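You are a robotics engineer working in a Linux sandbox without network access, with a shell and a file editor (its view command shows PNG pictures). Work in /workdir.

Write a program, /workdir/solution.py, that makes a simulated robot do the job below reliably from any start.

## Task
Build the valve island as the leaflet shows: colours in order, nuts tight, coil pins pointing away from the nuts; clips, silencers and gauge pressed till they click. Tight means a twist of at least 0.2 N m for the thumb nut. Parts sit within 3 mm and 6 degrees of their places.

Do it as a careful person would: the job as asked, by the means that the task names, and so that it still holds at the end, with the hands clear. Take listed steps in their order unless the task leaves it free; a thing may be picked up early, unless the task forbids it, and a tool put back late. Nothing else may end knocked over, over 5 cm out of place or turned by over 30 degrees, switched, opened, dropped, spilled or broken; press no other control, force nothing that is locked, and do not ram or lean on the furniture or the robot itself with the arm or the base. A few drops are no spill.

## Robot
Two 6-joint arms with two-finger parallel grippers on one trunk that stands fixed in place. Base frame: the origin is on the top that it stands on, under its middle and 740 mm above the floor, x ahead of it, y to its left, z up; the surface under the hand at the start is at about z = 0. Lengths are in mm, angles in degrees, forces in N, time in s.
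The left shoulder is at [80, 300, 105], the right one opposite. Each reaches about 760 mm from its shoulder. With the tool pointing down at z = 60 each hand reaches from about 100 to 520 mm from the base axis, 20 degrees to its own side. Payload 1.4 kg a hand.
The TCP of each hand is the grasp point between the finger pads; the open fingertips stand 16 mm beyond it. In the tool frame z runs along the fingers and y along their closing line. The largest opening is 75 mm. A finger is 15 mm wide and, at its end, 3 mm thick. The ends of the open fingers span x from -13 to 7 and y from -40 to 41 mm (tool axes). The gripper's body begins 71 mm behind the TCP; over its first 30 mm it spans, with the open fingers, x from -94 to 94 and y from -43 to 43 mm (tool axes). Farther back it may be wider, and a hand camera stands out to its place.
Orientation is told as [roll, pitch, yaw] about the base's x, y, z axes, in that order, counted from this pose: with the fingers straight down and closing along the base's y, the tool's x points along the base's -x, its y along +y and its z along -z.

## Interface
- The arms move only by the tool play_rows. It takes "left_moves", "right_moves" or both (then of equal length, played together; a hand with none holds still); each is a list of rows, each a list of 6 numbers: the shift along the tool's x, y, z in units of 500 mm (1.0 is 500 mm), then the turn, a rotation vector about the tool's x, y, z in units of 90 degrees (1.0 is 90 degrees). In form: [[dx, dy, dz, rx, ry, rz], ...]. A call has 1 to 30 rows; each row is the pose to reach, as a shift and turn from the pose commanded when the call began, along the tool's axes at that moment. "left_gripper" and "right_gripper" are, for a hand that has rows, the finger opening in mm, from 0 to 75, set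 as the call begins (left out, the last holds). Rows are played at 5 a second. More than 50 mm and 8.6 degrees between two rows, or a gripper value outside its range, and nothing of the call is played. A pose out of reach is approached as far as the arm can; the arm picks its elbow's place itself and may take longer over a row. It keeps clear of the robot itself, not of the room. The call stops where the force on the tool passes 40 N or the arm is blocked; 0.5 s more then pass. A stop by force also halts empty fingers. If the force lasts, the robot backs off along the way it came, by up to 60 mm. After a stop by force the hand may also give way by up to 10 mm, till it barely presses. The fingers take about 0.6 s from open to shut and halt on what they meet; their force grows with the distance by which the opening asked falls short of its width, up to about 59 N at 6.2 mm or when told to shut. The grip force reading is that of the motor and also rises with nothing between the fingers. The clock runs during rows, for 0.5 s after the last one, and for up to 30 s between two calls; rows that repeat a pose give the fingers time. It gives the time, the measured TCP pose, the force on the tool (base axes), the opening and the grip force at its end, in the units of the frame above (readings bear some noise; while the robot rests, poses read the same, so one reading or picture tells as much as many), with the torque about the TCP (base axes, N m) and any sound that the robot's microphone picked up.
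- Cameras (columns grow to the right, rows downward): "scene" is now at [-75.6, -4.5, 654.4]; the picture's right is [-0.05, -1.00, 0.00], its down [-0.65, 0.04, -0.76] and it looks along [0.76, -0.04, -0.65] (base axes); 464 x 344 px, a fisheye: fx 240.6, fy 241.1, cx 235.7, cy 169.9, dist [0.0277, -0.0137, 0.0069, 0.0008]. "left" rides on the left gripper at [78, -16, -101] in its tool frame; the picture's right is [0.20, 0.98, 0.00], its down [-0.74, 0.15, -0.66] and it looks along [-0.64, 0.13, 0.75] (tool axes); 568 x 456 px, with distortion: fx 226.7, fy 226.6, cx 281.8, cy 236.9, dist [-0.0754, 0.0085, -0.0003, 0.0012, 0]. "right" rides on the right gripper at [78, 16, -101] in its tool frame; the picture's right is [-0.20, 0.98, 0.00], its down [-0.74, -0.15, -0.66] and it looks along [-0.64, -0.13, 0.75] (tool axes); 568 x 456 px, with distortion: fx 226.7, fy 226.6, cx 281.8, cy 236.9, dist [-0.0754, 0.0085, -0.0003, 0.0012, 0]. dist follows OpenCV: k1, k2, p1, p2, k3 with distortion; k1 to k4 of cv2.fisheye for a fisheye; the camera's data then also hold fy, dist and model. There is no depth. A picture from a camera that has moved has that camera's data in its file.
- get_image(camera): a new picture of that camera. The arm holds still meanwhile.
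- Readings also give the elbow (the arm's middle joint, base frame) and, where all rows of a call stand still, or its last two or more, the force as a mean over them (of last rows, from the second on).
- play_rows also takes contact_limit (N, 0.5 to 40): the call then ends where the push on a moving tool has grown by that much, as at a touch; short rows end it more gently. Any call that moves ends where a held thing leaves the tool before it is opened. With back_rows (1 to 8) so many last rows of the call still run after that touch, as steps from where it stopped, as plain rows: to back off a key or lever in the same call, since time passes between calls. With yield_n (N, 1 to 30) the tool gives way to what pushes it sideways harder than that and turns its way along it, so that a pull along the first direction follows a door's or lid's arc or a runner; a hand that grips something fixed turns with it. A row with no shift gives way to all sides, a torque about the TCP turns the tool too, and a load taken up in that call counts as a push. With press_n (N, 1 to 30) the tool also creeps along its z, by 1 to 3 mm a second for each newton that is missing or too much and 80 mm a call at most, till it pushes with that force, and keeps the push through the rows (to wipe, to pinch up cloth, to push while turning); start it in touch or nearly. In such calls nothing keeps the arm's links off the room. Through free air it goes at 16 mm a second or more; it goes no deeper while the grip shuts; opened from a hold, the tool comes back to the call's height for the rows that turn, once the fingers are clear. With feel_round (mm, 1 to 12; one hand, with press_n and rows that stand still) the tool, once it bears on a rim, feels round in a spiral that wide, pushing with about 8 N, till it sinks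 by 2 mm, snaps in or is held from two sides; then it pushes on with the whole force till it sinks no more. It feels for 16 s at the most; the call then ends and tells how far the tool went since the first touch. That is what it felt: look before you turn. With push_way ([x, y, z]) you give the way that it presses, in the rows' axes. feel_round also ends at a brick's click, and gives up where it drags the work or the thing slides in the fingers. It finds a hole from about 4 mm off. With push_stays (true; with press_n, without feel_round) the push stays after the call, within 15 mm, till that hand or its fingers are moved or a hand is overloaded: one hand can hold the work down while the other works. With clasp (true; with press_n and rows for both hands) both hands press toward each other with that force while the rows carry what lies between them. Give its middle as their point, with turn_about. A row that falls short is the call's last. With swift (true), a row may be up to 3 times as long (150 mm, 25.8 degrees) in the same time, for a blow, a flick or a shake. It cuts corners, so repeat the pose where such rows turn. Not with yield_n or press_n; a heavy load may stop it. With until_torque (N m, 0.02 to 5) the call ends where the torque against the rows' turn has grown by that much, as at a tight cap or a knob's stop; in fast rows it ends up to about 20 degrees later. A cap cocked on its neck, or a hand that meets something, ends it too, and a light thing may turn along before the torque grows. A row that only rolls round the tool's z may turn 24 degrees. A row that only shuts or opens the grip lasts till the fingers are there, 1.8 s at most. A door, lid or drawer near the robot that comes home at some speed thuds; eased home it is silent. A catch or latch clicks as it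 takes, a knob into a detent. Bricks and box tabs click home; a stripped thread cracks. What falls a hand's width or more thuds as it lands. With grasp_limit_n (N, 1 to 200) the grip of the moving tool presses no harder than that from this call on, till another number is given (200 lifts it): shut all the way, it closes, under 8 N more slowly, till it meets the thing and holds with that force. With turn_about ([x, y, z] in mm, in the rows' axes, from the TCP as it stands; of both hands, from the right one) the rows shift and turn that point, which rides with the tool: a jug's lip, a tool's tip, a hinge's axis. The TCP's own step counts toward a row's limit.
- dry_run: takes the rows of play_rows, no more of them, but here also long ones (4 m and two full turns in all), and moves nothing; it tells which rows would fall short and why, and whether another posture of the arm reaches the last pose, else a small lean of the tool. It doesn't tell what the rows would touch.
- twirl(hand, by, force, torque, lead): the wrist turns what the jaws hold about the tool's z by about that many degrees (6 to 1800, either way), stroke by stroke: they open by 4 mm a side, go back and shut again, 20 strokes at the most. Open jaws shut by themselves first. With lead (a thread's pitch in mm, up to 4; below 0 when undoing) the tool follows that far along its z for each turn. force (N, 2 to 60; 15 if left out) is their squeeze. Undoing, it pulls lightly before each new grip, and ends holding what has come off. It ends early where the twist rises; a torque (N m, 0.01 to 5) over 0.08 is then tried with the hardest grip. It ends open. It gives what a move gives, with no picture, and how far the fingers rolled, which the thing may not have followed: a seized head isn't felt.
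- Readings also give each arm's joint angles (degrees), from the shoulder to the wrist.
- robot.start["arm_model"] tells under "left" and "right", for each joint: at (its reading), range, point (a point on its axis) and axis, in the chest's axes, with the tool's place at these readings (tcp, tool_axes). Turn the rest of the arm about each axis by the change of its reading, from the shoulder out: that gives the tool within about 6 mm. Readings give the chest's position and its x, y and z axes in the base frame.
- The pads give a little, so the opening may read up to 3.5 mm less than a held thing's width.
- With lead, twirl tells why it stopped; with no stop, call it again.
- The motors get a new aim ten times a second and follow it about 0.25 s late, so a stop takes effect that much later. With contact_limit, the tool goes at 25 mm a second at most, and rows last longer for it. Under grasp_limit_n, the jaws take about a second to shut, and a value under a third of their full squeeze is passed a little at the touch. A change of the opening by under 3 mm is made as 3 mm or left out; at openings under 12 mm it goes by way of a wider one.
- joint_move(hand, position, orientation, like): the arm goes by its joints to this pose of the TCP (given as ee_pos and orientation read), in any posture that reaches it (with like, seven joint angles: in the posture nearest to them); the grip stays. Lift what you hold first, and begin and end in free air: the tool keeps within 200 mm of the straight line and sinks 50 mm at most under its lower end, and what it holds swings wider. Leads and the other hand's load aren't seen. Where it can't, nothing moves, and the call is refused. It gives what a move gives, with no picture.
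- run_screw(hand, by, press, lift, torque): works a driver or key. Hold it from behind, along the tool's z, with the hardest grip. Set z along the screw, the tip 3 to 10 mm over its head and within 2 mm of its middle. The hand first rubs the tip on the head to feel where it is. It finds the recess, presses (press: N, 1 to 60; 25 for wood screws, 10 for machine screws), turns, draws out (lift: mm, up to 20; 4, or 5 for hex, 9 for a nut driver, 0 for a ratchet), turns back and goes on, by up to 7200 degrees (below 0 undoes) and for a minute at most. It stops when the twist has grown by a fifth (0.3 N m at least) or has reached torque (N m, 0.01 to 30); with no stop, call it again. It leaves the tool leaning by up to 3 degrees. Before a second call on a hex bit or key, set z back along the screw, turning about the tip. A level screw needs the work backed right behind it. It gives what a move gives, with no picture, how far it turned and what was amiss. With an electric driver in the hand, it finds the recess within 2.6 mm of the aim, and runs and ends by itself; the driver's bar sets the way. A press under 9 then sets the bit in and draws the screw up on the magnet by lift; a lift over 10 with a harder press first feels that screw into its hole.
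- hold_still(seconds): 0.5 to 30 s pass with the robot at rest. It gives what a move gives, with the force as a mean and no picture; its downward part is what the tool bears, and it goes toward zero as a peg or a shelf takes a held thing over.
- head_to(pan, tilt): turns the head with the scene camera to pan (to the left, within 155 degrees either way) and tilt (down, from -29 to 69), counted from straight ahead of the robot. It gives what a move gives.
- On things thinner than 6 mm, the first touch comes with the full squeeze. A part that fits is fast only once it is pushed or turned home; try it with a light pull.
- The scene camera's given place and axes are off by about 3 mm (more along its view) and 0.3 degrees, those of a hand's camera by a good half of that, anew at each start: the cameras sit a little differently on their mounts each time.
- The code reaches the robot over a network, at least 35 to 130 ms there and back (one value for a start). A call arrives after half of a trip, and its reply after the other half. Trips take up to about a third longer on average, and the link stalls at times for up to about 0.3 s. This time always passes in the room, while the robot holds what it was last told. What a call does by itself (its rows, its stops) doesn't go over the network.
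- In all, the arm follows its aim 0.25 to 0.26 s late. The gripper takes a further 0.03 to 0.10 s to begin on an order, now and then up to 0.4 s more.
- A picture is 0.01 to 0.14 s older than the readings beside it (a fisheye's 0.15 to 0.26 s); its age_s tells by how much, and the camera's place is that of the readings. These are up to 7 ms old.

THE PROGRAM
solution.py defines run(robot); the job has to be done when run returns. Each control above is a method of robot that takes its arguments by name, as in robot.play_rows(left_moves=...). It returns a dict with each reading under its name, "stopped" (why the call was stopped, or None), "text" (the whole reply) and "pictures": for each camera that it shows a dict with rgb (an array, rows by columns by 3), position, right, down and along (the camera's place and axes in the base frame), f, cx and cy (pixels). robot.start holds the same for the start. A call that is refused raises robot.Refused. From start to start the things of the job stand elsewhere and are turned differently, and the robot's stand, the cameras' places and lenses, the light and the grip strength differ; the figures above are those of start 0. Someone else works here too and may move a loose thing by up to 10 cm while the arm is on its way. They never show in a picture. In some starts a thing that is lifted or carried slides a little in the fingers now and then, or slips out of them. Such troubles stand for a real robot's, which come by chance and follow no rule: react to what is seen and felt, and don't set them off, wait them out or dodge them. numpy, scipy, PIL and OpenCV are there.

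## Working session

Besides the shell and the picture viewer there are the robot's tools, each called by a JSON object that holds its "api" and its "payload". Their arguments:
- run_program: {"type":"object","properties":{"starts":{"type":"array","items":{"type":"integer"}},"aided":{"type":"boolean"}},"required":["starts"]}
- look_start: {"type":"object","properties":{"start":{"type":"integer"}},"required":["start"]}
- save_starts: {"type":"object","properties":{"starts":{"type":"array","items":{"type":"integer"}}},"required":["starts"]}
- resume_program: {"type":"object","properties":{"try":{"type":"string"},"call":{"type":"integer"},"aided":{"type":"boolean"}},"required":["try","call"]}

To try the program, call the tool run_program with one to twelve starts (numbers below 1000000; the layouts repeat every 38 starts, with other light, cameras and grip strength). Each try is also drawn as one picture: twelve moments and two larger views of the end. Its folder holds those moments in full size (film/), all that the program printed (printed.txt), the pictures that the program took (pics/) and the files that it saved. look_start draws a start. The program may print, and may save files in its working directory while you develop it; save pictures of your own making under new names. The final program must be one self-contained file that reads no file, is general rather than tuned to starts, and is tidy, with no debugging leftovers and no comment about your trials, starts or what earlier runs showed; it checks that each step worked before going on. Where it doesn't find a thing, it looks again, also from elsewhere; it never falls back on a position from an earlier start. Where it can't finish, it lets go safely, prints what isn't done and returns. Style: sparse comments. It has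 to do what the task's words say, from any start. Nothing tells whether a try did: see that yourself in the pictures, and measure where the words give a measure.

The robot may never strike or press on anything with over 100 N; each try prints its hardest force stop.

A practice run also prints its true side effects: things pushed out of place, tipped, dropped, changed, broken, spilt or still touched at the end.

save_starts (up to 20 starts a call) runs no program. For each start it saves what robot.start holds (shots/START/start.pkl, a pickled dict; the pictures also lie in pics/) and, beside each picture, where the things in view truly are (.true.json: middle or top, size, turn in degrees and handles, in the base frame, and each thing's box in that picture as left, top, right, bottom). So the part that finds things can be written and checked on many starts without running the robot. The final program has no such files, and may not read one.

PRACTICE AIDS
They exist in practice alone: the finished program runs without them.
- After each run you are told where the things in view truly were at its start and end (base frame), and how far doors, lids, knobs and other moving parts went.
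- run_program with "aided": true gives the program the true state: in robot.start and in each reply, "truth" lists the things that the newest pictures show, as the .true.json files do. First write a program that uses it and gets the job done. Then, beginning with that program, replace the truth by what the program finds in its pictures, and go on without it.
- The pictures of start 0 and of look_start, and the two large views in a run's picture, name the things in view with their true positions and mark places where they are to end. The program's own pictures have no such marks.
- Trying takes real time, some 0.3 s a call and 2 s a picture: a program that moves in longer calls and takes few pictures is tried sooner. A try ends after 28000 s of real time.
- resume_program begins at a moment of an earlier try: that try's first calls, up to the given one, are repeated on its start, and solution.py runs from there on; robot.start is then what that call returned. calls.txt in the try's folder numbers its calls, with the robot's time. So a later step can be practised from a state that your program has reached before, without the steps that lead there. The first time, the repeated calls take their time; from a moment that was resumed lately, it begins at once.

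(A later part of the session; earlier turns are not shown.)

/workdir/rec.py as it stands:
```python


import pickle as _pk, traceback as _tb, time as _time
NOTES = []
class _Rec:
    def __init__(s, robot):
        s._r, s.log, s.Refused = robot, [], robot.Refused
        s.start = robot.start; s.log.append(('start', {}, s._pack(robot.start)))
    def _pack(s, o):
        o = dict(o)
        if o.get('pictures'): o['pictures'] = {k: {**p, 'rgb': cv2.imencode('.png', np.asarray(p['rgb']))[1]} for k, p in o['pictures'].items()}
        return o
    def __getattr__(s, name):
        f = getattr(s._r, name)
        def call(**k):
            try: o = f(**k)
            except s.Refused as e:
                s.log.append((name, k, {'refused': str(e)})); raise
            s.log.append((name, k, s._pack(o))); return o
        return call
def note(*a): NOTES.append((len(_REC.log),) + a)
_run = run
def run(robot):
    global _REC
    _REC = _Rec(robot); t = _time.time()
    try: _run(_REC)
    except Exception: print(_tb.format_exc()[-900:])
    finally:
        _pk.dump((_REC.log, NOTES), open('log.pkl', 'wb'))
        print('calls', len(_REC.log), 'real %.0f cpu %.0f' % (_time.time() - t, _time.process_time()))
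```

{"api": "run_program", "payload": {"starts": [4], "aided": true}}

```text
start 4: the program ran to its end; ended at 357 s after 106 calls; force stops 0; side effects: none; picture: runs/009_start4/film.png
truly, at the start (base frame, mm): blue pilot valve middle [461.0, 167.0, 35.0], turned -147.0 degrees; black valve coil middle [122.0, -171.0, 15.0], turned -141.0 degrees; silver pilot valve middle [277.0, 446.0, 35.0], turned -79.0 degrees; green valve coil middle [440.0, 51.0, 15.0], turned 19.0 degrees; red pilot valve middle [371.0, 450.0, 35.0], turned -76.0 degrees; green valve coil middle [135.0, 163.0, 15.0], turned 112.0 degrees; silver pilot valve middle [139.0, 540.0, 35.0], turned -29.0 degrees; black valve coil middle [234.0, -81.0, 15.0], turned -180.0 degrees; thumb nut middle [477.0, 320.0, 9.0], turned 153.0 degrees; coil clip middle [171.0, -24.0, 7.0], turned 51.0 degrees; thumb nut middle [372.0, 663.0, 9.0], turned -72.0 degrees; coil clip middle [499.0, -264.0, 7.0], turned 8.0 degrees; thumb nut middle [384.0, 566.0, 9.0], turned -80.0 degrees; thumb nut middle [430.0, 431.0, 9.0], turned -90.0 degrees; coil clip middle [234.0, -144.0, 7.0], turned 105.0 degrees; plug-in silencer middle [241.0, 124.0, 9.0], turned -91.0 degrees
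truly, at the end (base frame, mm): blue pilot valve middle [348.0, 275.0, 67.0], turned 0.0 degrees; black valve coil middle [122.0, -171.0, 15.0], turned -141.0 degrees; silver pilot valve middle [277.0, 446.0, 35.0], turned -79.0 degrees; green valve coil middle [440.0, 51.0, 15.0], turned 19.0 degrees; red pilot valve middle [371.0, 450.0, 35.0], turned -76.0 degrees; green valve coil middle [135.0, 163.0, 15.0], turned 112.0 degrees; silver pilot valve middle [139.0, 540.0, 35.0], turned -29.0 degrees; black valve coil middle [234.0, -81.0, 15.0], turned -180.0 degrees; thumb nut middle [477.0, 320.0, 9.0], turned 153.0 degrees; coil clip middle [171.0, -24.0, 7.0], turned 51.0 degrees; coil clip middle [499.0, -264.0, 7.0], turned 8.0 degrees; thumb nut middle [384.0, 566.0, 9.0], turned -80.0 degrees; coil clip middle [262.0, 49.0, 7.0], turned 60.0 degrees; thumb nut middle [324.0, 275.0, 77.0], turned 150.0 degrees; coil clip middle [234.0, -144.0, 7.0], turned 105.0 degrees; plug-in silencer middle [241.0, 124.0, 9.0], turned -91.0 degrees
-1 mat [ -40.  735. -437.  760.] 2 ['black co0.5', 'black co0.6', 'blue val0.2', 'blue val0.3', 'blue val0.7', 'clip0.9', 'clip0.9', 'clip0.9', 'clip0.9', 'gauge0.8', 'green co0.6', 'green co0.8', 'red valv0.9', 'silencer0.2', 'silencer0.6', 'silencer0.8', 'silver v0.2', 'silver v0.6', 'silver v0.9', 'thumb nu0.7', 'thumb nu0.9', 'thumb nu0.9', 'thumb nu0.9']
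-1 left [-0.7 -0.6  0.   2.2  2.3  0.9  8.7  0.  -0.6]
-1 right [-0.1 -0.1 -0.6 -1.4  1.7  1.7 -7.   0.1 -0.6]
158 == blue valve on station 1 left lean -10 w 32.0
-1 hover 0.89 0.86 [-3.   1.1 50.9  0.4 -0.  -0.4] was [-2.7  0.4 50.5] hand [ 0.8 -0.1  0.1]
-1 hover 0.89 0.85 [-0.8  0.2 48.4  0.4 -0.1  0.4] was [-0.1 -0.1 48.1] hand [-0.3  0.4 -0.2]
-1 hover 0.89 0.86 [-0.8 -0.6 49.4 -0.1  0.   0.1] was [-0.8 -0.2 49.5] hand [ 0.1 -0.1  0.1]
-1 hover 0.89 0.86 [-1.   0.  49.1  0.1 -0.2  0.2] was [-0.8 -0.2 49.1] hand [-0.1  0.1 -0.1]
189 down [ 0.4 -0.4 33.5 -0.3 -0.1 -0.3] [0.9 0.5 2.1]
-1 entry 0.87 0.87 [ 0.7  0.2 33.7 -0.6 -0.1 -0.2] was [ 0.2 -0.4 33. ] hand [ 0.2 -0.2  0.1]
193 seat [ 0.2  1.2  0.6 -0.3 -0.2  0. ] [ 1.4 -1.3 -2.5] None 
194 press 4 [-0.1  0.2 -0.2 -0.1 -0.1 -0.1] [-0.4  0.6  3.6] None 
196 press 8 [-0.1  0.8 -0.6  0.1 -0.   0.1] [ 1.7 -1.1  7.1] None 
-1 home 0.85 0.87 [ 0.2  0.1 -0.1  0.1 -0.1  0.1] was [0.2 0.9 0.2] hand [-0.   0.1 -0.1]
-1 after 0.93 [-0.   0.1  0.   0.2  0.1  0.1]
215 == thumb nut on station 1 left lean 0 w 24.5
-1 hover 0.90 0.86 [-0.2  0.3 24.3 -0.4  0.1  0. ] was [ 0.4  0.2 22.5] hand [-0.7  1.4  0.2]
-1 hover 0.90 0.85 [-0.2  0.  18.   0.3 -0.   0. ] was [ 0.2  0.2 18.4] hand [ 0.1 -0.1 -0.3]
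227 down [ 1.2 -0.1  4.3 -0.2 -0.   0. ] [ 2.3 -0.3  5.3]
-1 entry 0.89 0.86 [ 1.   0.3  4.7  0.9 -0.   0. ] was [ 0.8 -0.2  4.5] hand [ 0.4 -0.3 -1.3]
292 twirl [  2.8  -3.1 -22.   -0.3  -1.8   0. ] None fingers rolled: 113.0 | strokes: 5
352 twirl [ -2.2 -15.9 -34.4   2.4  -1.1   0. ] the grip shut on nothing fingers rolled: 1.0 | strokes: 1 | stopped: the grip shut on nothing
354 twirl [ -3.5 -17.  -34.7   3.1  -0.7   0. ] the jaws are shut, and hold nothing fingers rolled: 0.0 | strokes: 0 | stopped: the jaws are shut, and hold nothing
-1 after 0.84 [ 0.1 -0.8  4.   0.   0.1 -0. ]
calls 107 real 475 cpu 76
```

```bash
cd /workdir && ls && wc -l src/*.py x2.py rec.py dev.py && cat src/a_geom.py src/b_shape.py src/c_parts.py
```

```text
an1.py
an10.py
an11.py
an12.py
an13.py
an14.py
an15.py
an16.py
an17.py
an18.py
an19.py
an2.py
an20.py
an21.py
an22.py
an3.py
an4.py
an5.py
an6.py
an7.py
an8.py
an9.py
build.py
cal.pkl
cam0.py
col.pkl
dev.py
e1.py
e2.py
e3.py
kin_chk.py
lib0.py
man.pkl
man38.pkl
man_cams.pkl
mock0.py
pics
rec.py
runs
shots
solution.py
src
start0
tools.py
tr.py
v
x1.py
x2.py
   87 src/a_geom.py
  132 src/b_shape.py
  146 src/c_parts.py
  155 src/d_view.py
   48 src/e_kin.py
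   73 src/f_bench.py
  109 src/g_space.py
  216 src/h_arm.py
  178 src/i_detect.py
  142 src/j_world.py
  251 src/k_plan.py
  242 src/l_handle.py
   58 x2.py
   30 rec.py
   76 dev.py
 1943 total
"""Builds the valve island: valves, thumb nuts, coils, clips, silencers, gauge."""
import functools
import itertools

import cv2
import numpy as np
from scipy.optimize import linear_sum_assignment
from scipy.spatial.transform import Rotation

# ---------------------------------------------------------------- frames (mm, degrees)

EX, EY, EZ = np.eye(3)
norm = np.linalg.norm


def turn(vector):
    out = np.eye(4)
    out[:3, :3] = cv2.Rodrigues(np.radians(np.asarray(vector, float)))[0]
    return out


def turn_of(T):
    return Rotation.from_matrix(T[:3, :3]).as_rotvec(degrees=True)


def rx(a):
    return turn([a, 0, 0])


def ry(a):
    return turn([0, a, 0])


def rz(a):
    return turn([0, 0, a])


def shift(x, y=None, z=0.0):
    out = np.eye(4)
    out[:3, 3] = x if y is None else (x, y, z)
    return out


def inv(T):
    out = np.eye(4)
    out[:3, :3] = T[:3, :3].T
    out[:3, 3] = -T[:3, :3].T @ T[:3, 3]
    return out


def apply(T, points):
    return np.asarray(points, float) @ T[:3, :3].T + T[:3, 3]


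def nudge(T, step):
    """T moved by a shift and a turn along its own axes."""
    return T @ shift(step[:3]) @ turn(step[3:])


def gap(A, B):
    """The step that takes A to B, along A's axes."""
    D = inv(A) @ B
    return np.r_[D[:3, 3], turn_of(D)]


def unit(v):
    return v / (norm(v, axis=-1, keepdims=True) + 1e-12)


def wrap(a):
    return (a + 180.0) % 360.0 - 180.0


def bearing(v):
    return np.degrees(np.arctan2(v[1], v[0]))


def angle(u, v):
    return np.degrees(np.arccos(np.clip(unit(u) @ unit(v), -1, 1)))


def swing(u, v):
    """The smallest turn that takes direction u to v."""
    axis = np.cross(u, v)
    return turn(unit(axis if norm(axis) > 1e-9 else np.cross(u, (0.3, 0.5, 0.7))) * angle(u, v))


# ---------------------------------------------------------------- solids

MAT, STEEL, DARK, RED, BLUE, GREEN, YELLOW, BRASS, WHITE, MIRROR, HOLE = range(11)
PAINT = np.array([(110, 160, 125), (195, 195, 190), (45, 45, 45), (195, 50, 45), (45, 100, 190), (30, 120, 62),
                  (225, 175, 25), (165, 130, 45), (225, 222, 212), (125, 140, 125), (15, 15, 15)], float)
FACES = [(0, 2, 6, 4), (1, 5, 7, 3), (0, 4, 5, 1), (2, 3, 7, 6), (0, 1, 3, 2), (4, 6, 7, 5)]


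def block(corners, paint, side=None, lines=True):
    return dict(corners=np.array(corners, float), paint=paint, side=paint if side is None else side, lines=lines)


def box(x, y, z, paint, side=None, lines=True):
    return block(list(itertools.product(x, y, z)), paint, side, lines)


def rod(foot, length, radius, paint, axis=EZ, lines=True):
    return dict(foot=np.array(foot, float), length=length, radius=radius, axis=np.array(axis, float), paint=paint,
                lines=lines)


def placed(T, s):
    if 'corners' in s:
        return dict(s, corners=apply(T, s['corners']))
    return dict(s, foot=apply(T, s['foot']), axis=T[:3, :3] @ s['axis'])


class Shape:
    """Blocks and rods; very thin ones stand for labels and holes."""

    def __init__(self, solids, spacing=2.5):
        self.solids, self.spacing = solids, spacing
        self.blocks = [s for s in solids if 'corners' in s]
        self.rods = [s for s in solids if 'foot' in s]
        rims = [self._block_edges(s) for s in self.blocks] + [self._rod_edges(s) for s in self.rods]
        self.rims = np.concatenate([r for r, s in zip(rims, self.blocks + self.rods) if s['lines']] or rims)
        for s, rim in zip(self.blocks + self.rods, rims):
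            s['spots'] = rim[:, 0]
        spots = np.concatenate(rims)[:, 0]
        self.low, self.high = spots.min(0), spots.max(0)
        self.middle = (self.low + self.high) / 2
        self.radius = norm(spots - self.middle, axis=1).max()

    def _steps(self, length, least=1):
        n = max(least, int(length / self.spacing + 0.437))
        return (np.arange(n) + 0.5) / n

    def _block_edges(self, s):
        c = s['corners']
        normals = unit(np.array([np.cross(c[f[2]] - c[f[0]], c[f[3]] - c[f[1]]) for f in FACES]))
        centres = c[np.array(FACES)].mean(1)
        normals *= np.sign(((centres - c.mean(0)) * normals).sum(1))[:, None]
        s['normals'], s['offsets'] = normals, (centres * normals).sum(1)
        depth = s['offsets'] - normals @ c.mean(0)
        flat = [k for k in range(6) if depth[k] < 0.2]
        outer = max(flat, key=lambda k: s['offsets'][k] if k > 1 else k) if flat else None
        out = []
        for i, j in itertools.combinations(range(6), 2):
            ends = sorted(set(FACES[i]) & set(FACES[j]))
            if len(ends) == 2 and (outer is None or outer in (i, j)):
                a, b = c[ends]
                pair = normals[[i, j]] if outer is None else normals[[outer, outer]]
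                out += [(a + t * (b - a), unit(b - a), *pair) for t in self._steps(norm(b - a))]
        return np.array(out)

    def _rod_edges(self, s):
        w = s['axis']
        u = unit(np.cross(w, [0.3, 0.5, 0.7]))
        a = 2 * np.pi * self._steps(2 * np.pi * s['radius'], 12)[:, None]
        out, along = np.cos(a) * u + np.sin(a) * np.cross(w, u), np.cos(a) * np.cross(w, u) - np.sin(a) * u
        up, ring = np.tile(w, (len(a), 1)), s['foot'] + s['radius'] * out
        if s['length'] < 0.4:
            return np.stack([ring + s['length'] * w, along, up, up], 1)
        return np.concatenate([np.stack([ring + s['length'] * w, along, up, out], 1),
                               np.stack([ring, along, -up, out], 1)])

    def outline(self, eye):
        """Points and tangents of all edges and rod contours, and which of them face the eye."""
        r = self.rims
        facing = (np.einsum('nkj,nj->nk', r[:, 2:], unit(eye - r[:, 0])) > 0.05).any(1)
        points, tangents, shown = [r[:, 0]], [r[:, 1]], [facing]
        for s in self.rods:
            if s['lines'] and s['length'] >= 2:
                w, d = s['axis'], eye - s['foot']
                d = d - (d @ w) * w
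                k = min(s['radius'] / (norm(d) + 1e-9), 1.0)
                line = s['foot'] + s['length'] * self._steps(s['length'])[:, None] * w
                for side in (-1, 1):
                    points.append(line + s['radius'] * (k * unit(d) + side * np.sqrt(1 - k * k) * np.cross(w, unit(d))))
                    tangents.append(np.tile(w, (len(line), 1)))
                    shown.append(np.full(len(line), k < 0.5))
        return np.concatenate(points), np.concatenate(tangents), np.concatenate(shown)

    def cast(self, eye, rays):
        """Distance along each unit ray to the first solid, and the paint there."""
        depth, paint = np.full(len(rays), np.inf), np.zeros(len(rays), int)
        to = self.middle - eye
        close = np.flatnonzero(to @ to - np.maximum(rays @ to, 0) ** 2 < (self.radius + 1) ** 2)
        if not len(close):
            return depth, paint
        rays, best, colour = rays[close], depth[close], paint[close]
        for s in self.blocks:
            slope = rays @ s['normals'].T + 1e-12
            t = (s['offsets'] - s['normals'] @ eye) / slope
            entry = np.where(slope < 0, t, -np.inf)
            near = entry.max(1)
            hit = (near < np.where(slope > 0, t, np.inf).min(1)) & (near > 0) & (near < best)
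            best[hit], colour[hit] = near[hit], np.where(entry[hit].argmax(1) == 1, s['paint'], s['side'])
        for s in self.rods:
            o = eye - s['foot']
            oz, dz = o @ s['axis'], rays @ s['axis'] + 1e-12
            a, b = 1 - dz * dz + 1e-12, rays @ o - oz * dz
            square = b * b - a * (o @ o - oz * oz - s['radius'] ** 2)
            root = np.sqrt(np.maximum(square, 0))
            t0, t1 = -oz / dz, (s['length'] - oz) / dz
            near = np.maximum((-b - root) / a, np.minimum(t0, t1))
            hit = (square > 0) & (near < np.minimum((-b + root) / a, np.maximum(t0, t1))) & (near > 0) & (near < best)
            best[hit], colour[hit] = near[hit], s['paint']
        depth[close], paint[close] = best, colour
        return depth, paint


def cast(bodies, eye, rays):
    """First hit among (shape, pose) pairs: distance, paint and index of the body."""
    depth, paint, index = np.full(len(rays), np.inf), np.zeros(len(rays), int), np.full(len(rays), -1)
    for k, (shape, pose) in enumerate(bodies):
        d, p = shape.cast(apply(inv(pose), eye), rays @ pose[:3, :3])
        hit = d < depth
        depth[hit], paint[hit], index[hit] = d[hit], p[hit], k
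    return depth, paint, index




# ---------------------------------------------------------------- the kit

STATIONS = 114.9 - 54.0 * np.arange(4)
DECK, STUD_X, STUD_TOP, TUBE_X, TUBE_TOP = 32.0, -24.0, 76.5, 22.0, 100.5
PORTS = [(28.0, -92.1, BLUE), (-28.0, -92.1, BLUE), (0.0, -127.0, RED)]
PORT_TOP = 46.2


def manifold_shape():
    solids = [box((-44.5, 44.5), (-149.5, 149.5), (3.6, DECK), STEEL, MIRROR)]
    for y in STATIONS:
        solids += [box((-15.6, 13.9), (y - 14.7, y + 14.7), (DECK, DECK + 0.1), DARK),
                   rod((STUD_X, y, DECK), STUD_TOP - DECK, 2.9, MIRROR), rod((TUBE_X, y, DECK), 7.7, 2.9, MIRROR)]
        for d in (-10, 10):
            solids += [rod((-44.5, y + d, 14.5), 6.2, 7, BRASS, -EX, lines=False),
                       rod((-50.7, y + d, 14.5), 5, 5.9, BLUE, -EX)]
    solids.append(rod((0, -149.5, 16), 11, 7, BLUE, -EY, lines=False))
    for x, y, paint in PORTS:
        less = float(paint == RED)
        solids += [rod((x, y, DECK), 11.6, 8.3 - less, BRASS), rod((x, y, DECK + 11.6), 2.6, 7.9 - less, paint),
                   rod((x, y, PORT_TOP), 0.1, 3.9 - less, HOLE)]
    return Shape(solids)


def valve_shape(paint):
    labels = [box((-20, 20.8), sorted((16 * s, 16.1 * s)), (11, 24), WHITE) for s in (-1, 1)]
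    return Shape([box((-38, 38), (-16, 16), (0, 30), paint, MIRROR if paint == STEEL else paint),
                  rod((TUBE_X, 0, 30), 38.5, 4.9, MIRROR), rod((STUD_X, 0, 30), 0.1, 3.15, HOLE),
                  rod((-1.5, 8.7, 30), 0.3, 2.7, YELLOW), *labels], 1.8)


def coil_shape(paint):
    pins = [box((19.8, 29.2), (y - 0.4, y + 0.4), (9, 15.3), STEEL) for y in (-5.6, 5.6)]
    return Shape([box((-15, 17), (-14, 14), (0, 30), paint), box((17, 19.8), (-10, 10), (4, 25.6), paint),
                  rod((0, 0, 30), 0.1, 5.25, HOLE), rod((0, 0, 0), 0.1, 5.25, HOLE, -EZ), *pins,
                  box((19.8, 29.2), (-3.1, 3.1), (21.6, 22.4), STEEL),
                  box((-15.1, -15), (-11, 11), (12, 23.5), WHITE)], 1.5)


MANIFOLD = manifold_shape()
NUT = Shape([rod((0, 0, 0), 6, 7, BRASS), rod((0, 0, 6), 12, 13, BRASS), rod((0, 0, 18), 0.1, 3.1, HOLE),
             rod((0, 0, 0), 0.1, 3.1, HOLE, -EZ)], 1.5)
CLIP = Shape([rod((0, 0, 0), 14, 10, YELLOW), rod((0, 0, 0), 0.1, 5, HOLE, -EZ)], 1.5)
SILENCER = Shape([rod((0, 0, 0), 13.2, 4, DARK), rod((0, 0, 13.2), 7.3, 9, DARK), rod((0, 0, 20.5), 26.5, 8.8, WHITE)],
                 1.5)
GAUGE = Shape([rod((0, 0, 0), 14, 3, BRASS), rod((0, 0, 14), 11, 7, BRASS), rod((0, 0, 25), 18, 21, DARK),
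               rod((0, 0, 43), 0.1, 18.8, WHITE)], 1.8)
LEAFLET = Shape([box((0, 1), (-210.5, 210.5), (0, 300), WHITE)], 8)
RAIL = Shape([box((-15, 15), (-78, 78), (0, 19), WHITE), box((-11, 11), (-92, 92), (0, 2), WHITE)]
             + [rod((0, y, 19), 0.1, 4 if y else 3, HOLE) for y in (-62, 0, 62)], 3)
STAND = Shape([rod((0, 0, 0), 25, 52, DARK), rod((0, 0, 0), 520, 24, DARK, ry(-12)[:3, 2])]
              + [box((22, 98), (y - 102, y + 102), (0, 8), DARK) for y in (-300, 300)]
              + [rod((60, y, 0), 135, 40, DARK) for y in (-300, 300)], 40)


class Kind:
    """A sort of part. rests: how it can lie, the usual ways first.

    holds: (point, closing line, width, depth in the fingers); the first closing line is the one to fit it by.
    """

    def __init__(self, name, shape, paint, turned, tips, usual, holds):
        self.name, self.shape, self.paint, self.turned, self.usual, self.holds = name, shape, paint, turned, usual, holds
        self.rests = []
        for tip in tips:
            spots = apply(tip, shape.rims[:, 0])
            middle = (spots.min(0) + spots.max(0)) / 2
            self.rests.append(shift(-middle[0], -middle[1], -spots[:, 2].min()) @ tip)

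    def yaws(self, rest, step):
        return [0] if self.turned and abs(self.rests[rest][2, 2]) > 0.9 else range(0, 360, step)


def valve_kind(name, paint):
    return Kind(name + ' valve', valve_shape(paint), paint, False, [rx(0), rx(90), rx(-90), ry(90), ry(-90)], 1,
                [((0, 0, 15), EY, 32, 7), ((-18, 0, 15), EY, 32, 7), ((TUBE_X, 0, 50), EX, 9.8, 8)])


def coil_kind(name, paint):
    return Kind(name + ' coil', coil_shape(paint), paint, False, [rx(0), rx(90), rx(-90), ry(-90), rx(180)], 1,
                [((0, 0, 16), EY, 28, 7), ((1, 0, 15), EZ, 30, 7), ((7.1, 0, 14), EX, 44.2, 7)])


VALVES = {name: valve_kind(name, paint) for name, paint in (('blue', BLUE), ('silver', STEEL), ('red', RED))}
COILS = {name: coil_kind(name, paint) for name, paint in (('black', DARK), ('green', GREEN))}
THUMB_NUT = Kind('thumb nut', NUT, BRASS, True, [rx(0), ry(90), rx(180)], 1, [((0, 0, 12), EY, 26, 9)])
COIL_CLIP = Kind('clip', CLIP, YELLOW, True, [rx(0), ry(90), rx(180)], 1, [((0, 0, 9), EY, 20, 10)])
PLUG_SILENCER = Kind('silencer', SILENCER, WHITE, True, [ry(90), rx(0), rx(180)], 1,
                     [((0, 0, 33), EY, 17.6, 10.5), ((0, 0, 23.5), EZ, 47, 10.5)])
PLUG_GAUGE = Kind('gauge', GAUGE, DARK, True, [rx(0), ry(90), rx(180)], 2, [((0, 0, 33), EY, 42, 8)])
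KINDS = [*VALVES.values(), *COILS.values(), THUMB_NUT, COIL_CLIP, PLUG_SILENCER, PLUG_GAUGE]


class Seat:
    """A part's place on the manifold. travel: how far it slides on. mouth: its point that meets first."""

    def __init__(self, kind, where, spot, travel, mouth=(0, 0, 0), leans=(-65, 40)):
        self.kind, self.name, self.pose, self.travel = kind, f'{kind.name} {where}', shift(*spot), travel
        self.mouth, self.leans, self.island = mouth, leans, None


def leaflet_steps():
    """The seats in the leaflet's order, each with the island as it is by then, and the finished island."""
    stations = [(f'on station {k + 1}', y) for k, y in enumerate(STATIONS)]
    seats = [Seat(VALVES[colour], where, (0, y, DECK), STUD_TOP - DECK, (STUD_X, 0, 0))
             for colour, (where, y) in zip(('blue', 'silver', 'red', 'silver'), stations)]
    seats += [Seat(THUMB_NUT, where, (STUD_X, y, 62), STUD_TOP - 62, leans=(0, 0)) for where, y in stations]
    seats += [Seat(COILS[colour], where, (TUBE_X, y, 62), TUBE_TOP - 62)
              for colour, (where, y) in zip(('black', 'green', 'green', 'black'), stations)]
    seats += [Seat(COIL_CLIP, where, (TUBE_X, y, 92), TUBE_TOP - 92) for where, y in stations]
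    seats += [Seat(PLUG_GAUGE if paint == RED else PLUG_SILENCER, f'in port {k + 1}', (x, y, PORT_TOP - 13.2), 13.2)
              for k, (x, y, paint) in enumerate(PORTS)]
    island = MANIFOLD
    for seat in seats:
        seat.island = island
        island = Shape(island.solids + [placed(seat.pose, solid) for solid in seat.kind.shape.solids])
    return seats, island


SEATS, FINISHED = leaflet_steps()

TIP = 14.3


def finger_piece(side, width, *levels):
    """A piece of a finger between two levels, each (z, back x, front x, inner y, outer y)."""
    return block([(level[1 + i], side * (width / 2 + level[3 + j]), level[0])
                  for i in (0, 1) for j in (0, 1) for level in levels], DARK)


@functools.lru_cache(maxsize=64)
def fingers(width):
    """The fingers as the hand's camera sees them."""
    rib = [(-62.3, -1.7, 6.3, 0, 25.2), (-54.5, -1.7, 6.3, 0, 25.2), (-12.3, -1.7, 6.3, 0, 7.6),
           (TIP, -1.7, 6.3, 0, 2.85)]
    plate = [(-34.1, -47.8, -1.7, 2, 5), (TIP, -6.6, -1.7, 0, 2.85)]
    return Shape([finger_piece(side, width, *pair) for side in (-1, 1) for pair in (*zip(rib, rib[1:]), plate)], 3)


@functools.lru_cache(maxsize=64)
def finger_screen(width):
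    """All that the fingers may hide."""
    levels = [(-72, -94, 7.5, 0, 27), (-54.5, -78, 7, 0, 26), (-12.3, -29.5, 6.6, 0, 8), (TIP + 0.3, -6.9, 6.6, 0, 3.2)]
    return Shape([finger_piece(side, width, *pair) for side in (-1, 1) for pair in zip(levels, levels[1:])], 20)
```

```bash
cd /workdir && cat src/h_arm.py
```

```text
# ---------------------------------------------------------------- what the readings miss

OFFSET, SAG, SLACK, MOUNT, BASE = np.split(np.arange(24), [6, 9, 15, 21])
SCENE, PLACE = 48 + np.arange(6), 54 + np.arange(3)
SLACK_SPREAD = np.array([0.18, 0.11, 0.11, 0.15, 0.18, 0.18])


class Errors:
    """A Kalman filter: each arm's joint offsets, sag, slack, camera mount and base, the scene camera, the manifold."""

    def __init__(self):
        arm = np.r_[0.6, 0.7, 0.7, 2.5, 2, 2, 0.04, 0.08, 0.2, SLACK_SPREAD, 1.3, 1.3, 3, 0.2, 0.2, 0.2, 12, 7, 3]
        self.x = np.zeros(57)
        self.P = np.diag(np.r_[arm, arm, 2.5, 2.5, 5, 0.3, 0.3, 0.3, 15, 15, 1.5] ** 2)

    def loosen(self, which, kept):
        """Slack changes as the joints move."""
        self.x[which] *= kept
        self.P[which] *= kept
        self.P[:, which] *= kept
        self.P[which, which] += (1 - kept ** 2) * SLACK_SPREAD ** 2

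    def expect(self, seen, which, spread):
        """How a pose seen(x) in a camera changes with the state, and its covariance."""
        H, base = np.zeros((6, len(self.x))), seen(self.x)
        for k in which:
            H[:, k] = gap(base, seen(self.x + 0.01 * (np.arange(len(self.x)) == k))) * 100
        return H, H @ self.P @ H.T + np.diag(np.square(spread))

    def learn(self, H, before, step, after):
        gain = self.P @ H.T @ np.linalg.inv(before)
        self.x = self.x + gain @ step
        self.P = self.P - gain @ (before - after) @ gain.T


def weight_torques(q):
    """What the arm's weight puts on shoulder, elbow and wrist, in N m."""
    frames = chain(np.zeros(3), q)
    out = np.array([f[:3, 3] @ frames[0][:3, 0] for f in frames]) / 100
    centres = np.array([(out[1] + out[2]) / 2, (out[2] + out[3]) / 2, 0.8 * out[4] + 0.2 * out[6]])
    masses = np.array([1.5, 1.0, 1.4])
    return np.array([masses[k:] @ (centres[k:] - out[k + 1]) for k in range(3)])


# ---------------------------------------------------------------- the arms

FRICTION = np.array([0.5, 1.27, 1.25, 1.42, 1.2, 1.0])
DROOP = np.array([0.0, 0.21, 0.1, 0.12, 0.0, 0.0])
STIFFNESS = np.radians([80, 80, 80, 10, 10, 10])
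QUIET_SHAKE = np.array([1, 1, -1, 1, -1, -1])
ROW_UNITS = np.array([500, 500, 500, 90, 90, 90])


class Trouble(Exception):
    """A step didn't work and is to be tried afresh."""


class Unfinished(Exception):
    """The job can't go on."""


class Arm:
    """Poses and joint angles here are the estimated true ones, except for `reading`, `aim` and commands."""

    def __init__(self, robot, name, errors):
        self.robot, self.name, self.errors = robot, name, errors
        self.side, self.first = (1, 0) if name == 'left' else (-1, 24)
        self.foot = np.array([60.0, 300.0 * self.side, 105.0])
        self.reading, self.aim, self.trim, self.heard = None, None, np.zeros(6), ''
        self.read(robot.start)
        self.opening = self.width
        self.mount = inv(chain(self.foot, self.reading)[6]) @ View(robot.start['pictures'][name]).pose
        self.part, self.in_hand, self.held_width, self.park = None, None, None, None

    def read(self, reply):
        self.note(pose_from(reply[self.name + '_ee_pos'], reply[self.name + '_orientation']))
        self.width = float(reply[self.name + '_width'])
        self.force = np.array(reply[self.name + '_force'], float)
        self.heard += reply['text']

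    def note(self, T):
        q = solve_joints(self.foot, T)
        if self.reading is not None:
            self.errors.loosen(self.first + SLACK, np.exp(-np.abs(q - self.reading).max() / 8))
        self.reading = q

    def fault(self, q, x=None):
        x = (self.errors.x if x is None else x)[self.first:]
        return x[OFFSET] + x[SLACK] + np.r_[0, (x[SAG] + (0.06, 0.13, 0.15)) * weight_torques(q), 0, 0]

    @property
    def q(self):
        return self.reading + self.fault(self.reading)

    @property
    def tcp(self):
        return self.tool(self.errors.x)

    def tool(self, x):
        return chain(self.foot + x[self.first + BASE], self.reading + self.fault(self.reading, x))[6]

    def camera(self, x):
        return nudge(self.tool(x) @ self.mount, x[self.first + MOUNT])

    def frames(self, q):
        return chain(self.foot + self.errors.x[self.first + BASE], q)

    def solve(self, T):
        return solve_joints(self.foot + self.errors.x[self.first + BASE], T)

    def leeway(self, q):
        """Degrees left to the nearest joint limit."""
        read = q - self.errors.x[self.first + OFFSET]
        return np.nan_to_num(np.minimum(np.minimum(q, read) - LOWEST, HIGHEST - np.maximum(q, read)).min(-1), nan=-99.0)

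    def load(self):
        return [] if self.part is None else [(self.part.kind.shape, self.tcp @ self.in_hand)]

    def picture(self):
        view = View(self.robot.get_image(camera=self.name)['pictures'][self.name])
        self.note(view.pose @ inv(self.mount))
        view.blind[322:] = 1
        view.camera, view.states, view.arm = self.camera, self.first + np.arange(24), self
        view.pose = self.camera(self.errors.x)
        return view

    def command(self, q):
        return q - self.fault(q - self.fault(q)) - DROOP + self.trim

    def jump(self, q):
        """Goes by the joints, which also tells where the command stands."""
        self.trim = np.zeros(6)
        T = chain(self.foot, self.command(q))[6]
        reply = self.robot.joint_move(hand=self.name, position=T[:3, 3].tolist(), orientation=orientation_of(T))
        self.aim = None if reply['stopped'] else T
        self.read(reply)

    def play(self, commands, grip=None, **options):
        """Plays joint commands, five a second."""
        if not np.isfinite(commands).all():
            raise Trouble('a pose is out of reach')
        poses = [chain(self.foot, self.reading - DROOP)[6] if self.aim is None else self.aim]
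        for q in commands:
            step = gap(poses[-1], chain(self.foot, q)[6])
            count = int(max(norm(step[:3]) / 49, norm(step[3:]) / 8.4)) + 1
            poses += [nudge(poses[-1], step * k / count) for k in range(1, count + 1)]
        if grip is not None:
            self.opening = options[self.name + '_gripper'] = float(np.clip(grip, 0, 75))
        for k in range(0, len(poses) - 1, 30):
            rows = [(gap(poses[k], T) / ROW_UNITS).tolist() for T in poses[k + 1:k + 31]]
            reply = self.robot.play_rows(**{self.name + '_moves': rows}, **options)
            self.read(reply)
            if reply['stopped']:
                self.aim = None
                raise Trouble(reply['stopped'])
        if self.aim is not None:
            self.aim = poses[-1]

    def line(self, T, q=None):
        """Joint angles along a straight line to T."""
        A = self.tcp if q is None else self.frames(q)[6]
        step = gap(A, T)
        count = int(max(norm(step[:3]) / 10, norm(step[3:]) / 4)) + 1
        return self.solve(np.array([nudge(A, step * k / count) for k in range(count + 1)]))

    def paced(self, path, speed):
        """A path as rows that start and stop gently."""
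        if self.leeway(path).min() < -3:
            raise Trouble('a pose is out of reach')
        poses = [self.frames(q)[6] for q in path]
        steps = np.array([gap(a, b) for a, b in zip(poses, poses[1:])])
        way = np.r_[0, np.cumsum(np.maximum(norm(steps[:, :3], axis=1) / 44, norm(steps[:, 3:], axis=1) / 7.5) + 1e-6)]
        count = int(way[-1] / speed + 2.3)
        pace = np.minimum(np.minimum(np.arange(count) + 0.6, count - 0.65 - np.arange(count)) / 1.4, 1)
        at = np.cumsum(pace) / pace.sum() * way[-1]
        return list(np.array([np.interp(at, way, column) for column in path.T]).T)

    def led(self, rows):
        """Commands that run ahead of each joint by its friction."""
        out, lead, last = [], np.zeros(6), self.q
        for q in rows:
            lead = np.clip(lead + (q - last) * 8, -1, 1)
            out.append(self.command(q) + lead * FRICTION)
            last = q
        return out

    def shaken(self, q, sizes=(1.5, 1.25, 1.0, 0.75)):
        """A dying shake of the joints, which frees them and hardly moves the TCP."""
        centre = self.command(q)
        return [centre + (-1) ** k * size * FRICTION * QUIET_SHAKE for k, size in enumerate(sizes) for _ in 'ab'] + [centre]

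    def follow(self, *paths, speed=1.0, grip=None, settle=False):
        rows = [q for path in paths if len(path) > 1 for q in self.paced(path, speed)]
        self.play(self.led(rows) + (self.shaken(rows[-1]) if settle else []), grip)
        if settle:
            self.trim = np.clip(self.trim + 0.7 * (rows[-1] - self.q), -1.5, 1.5)

    def settle(self, T, within, tries=3):
        q = self.solve(T)
        for _ in range(tries):
            off = gap(self.tcp, T)
            if norm(off[:3]) < within and norm(off[3:]) < 1.2:
                break
            self.play(self.shaken(q))
            self.trim = np.clip(self.trim + 0.7 * (q - self.q), -1.5, 1.5)

    def give(self, q, force, point=(0, 0, 0), torque=(0, 0, 0)):
        """How far to command beyond q for a push (base axes) at a point of the tool."""
        frames = self.frames(q)
        torque = np.array(torque) + np.cross(frames[6][:3, :3] @ point, force) / 1000
        return jacobian(frames).T @ np.r_[np.degrees(force) / 1000, torque] / STIFFNESS

    def grip(self, width, rows=3):
        self.play([self.command(self.q)] * rows, width)
```

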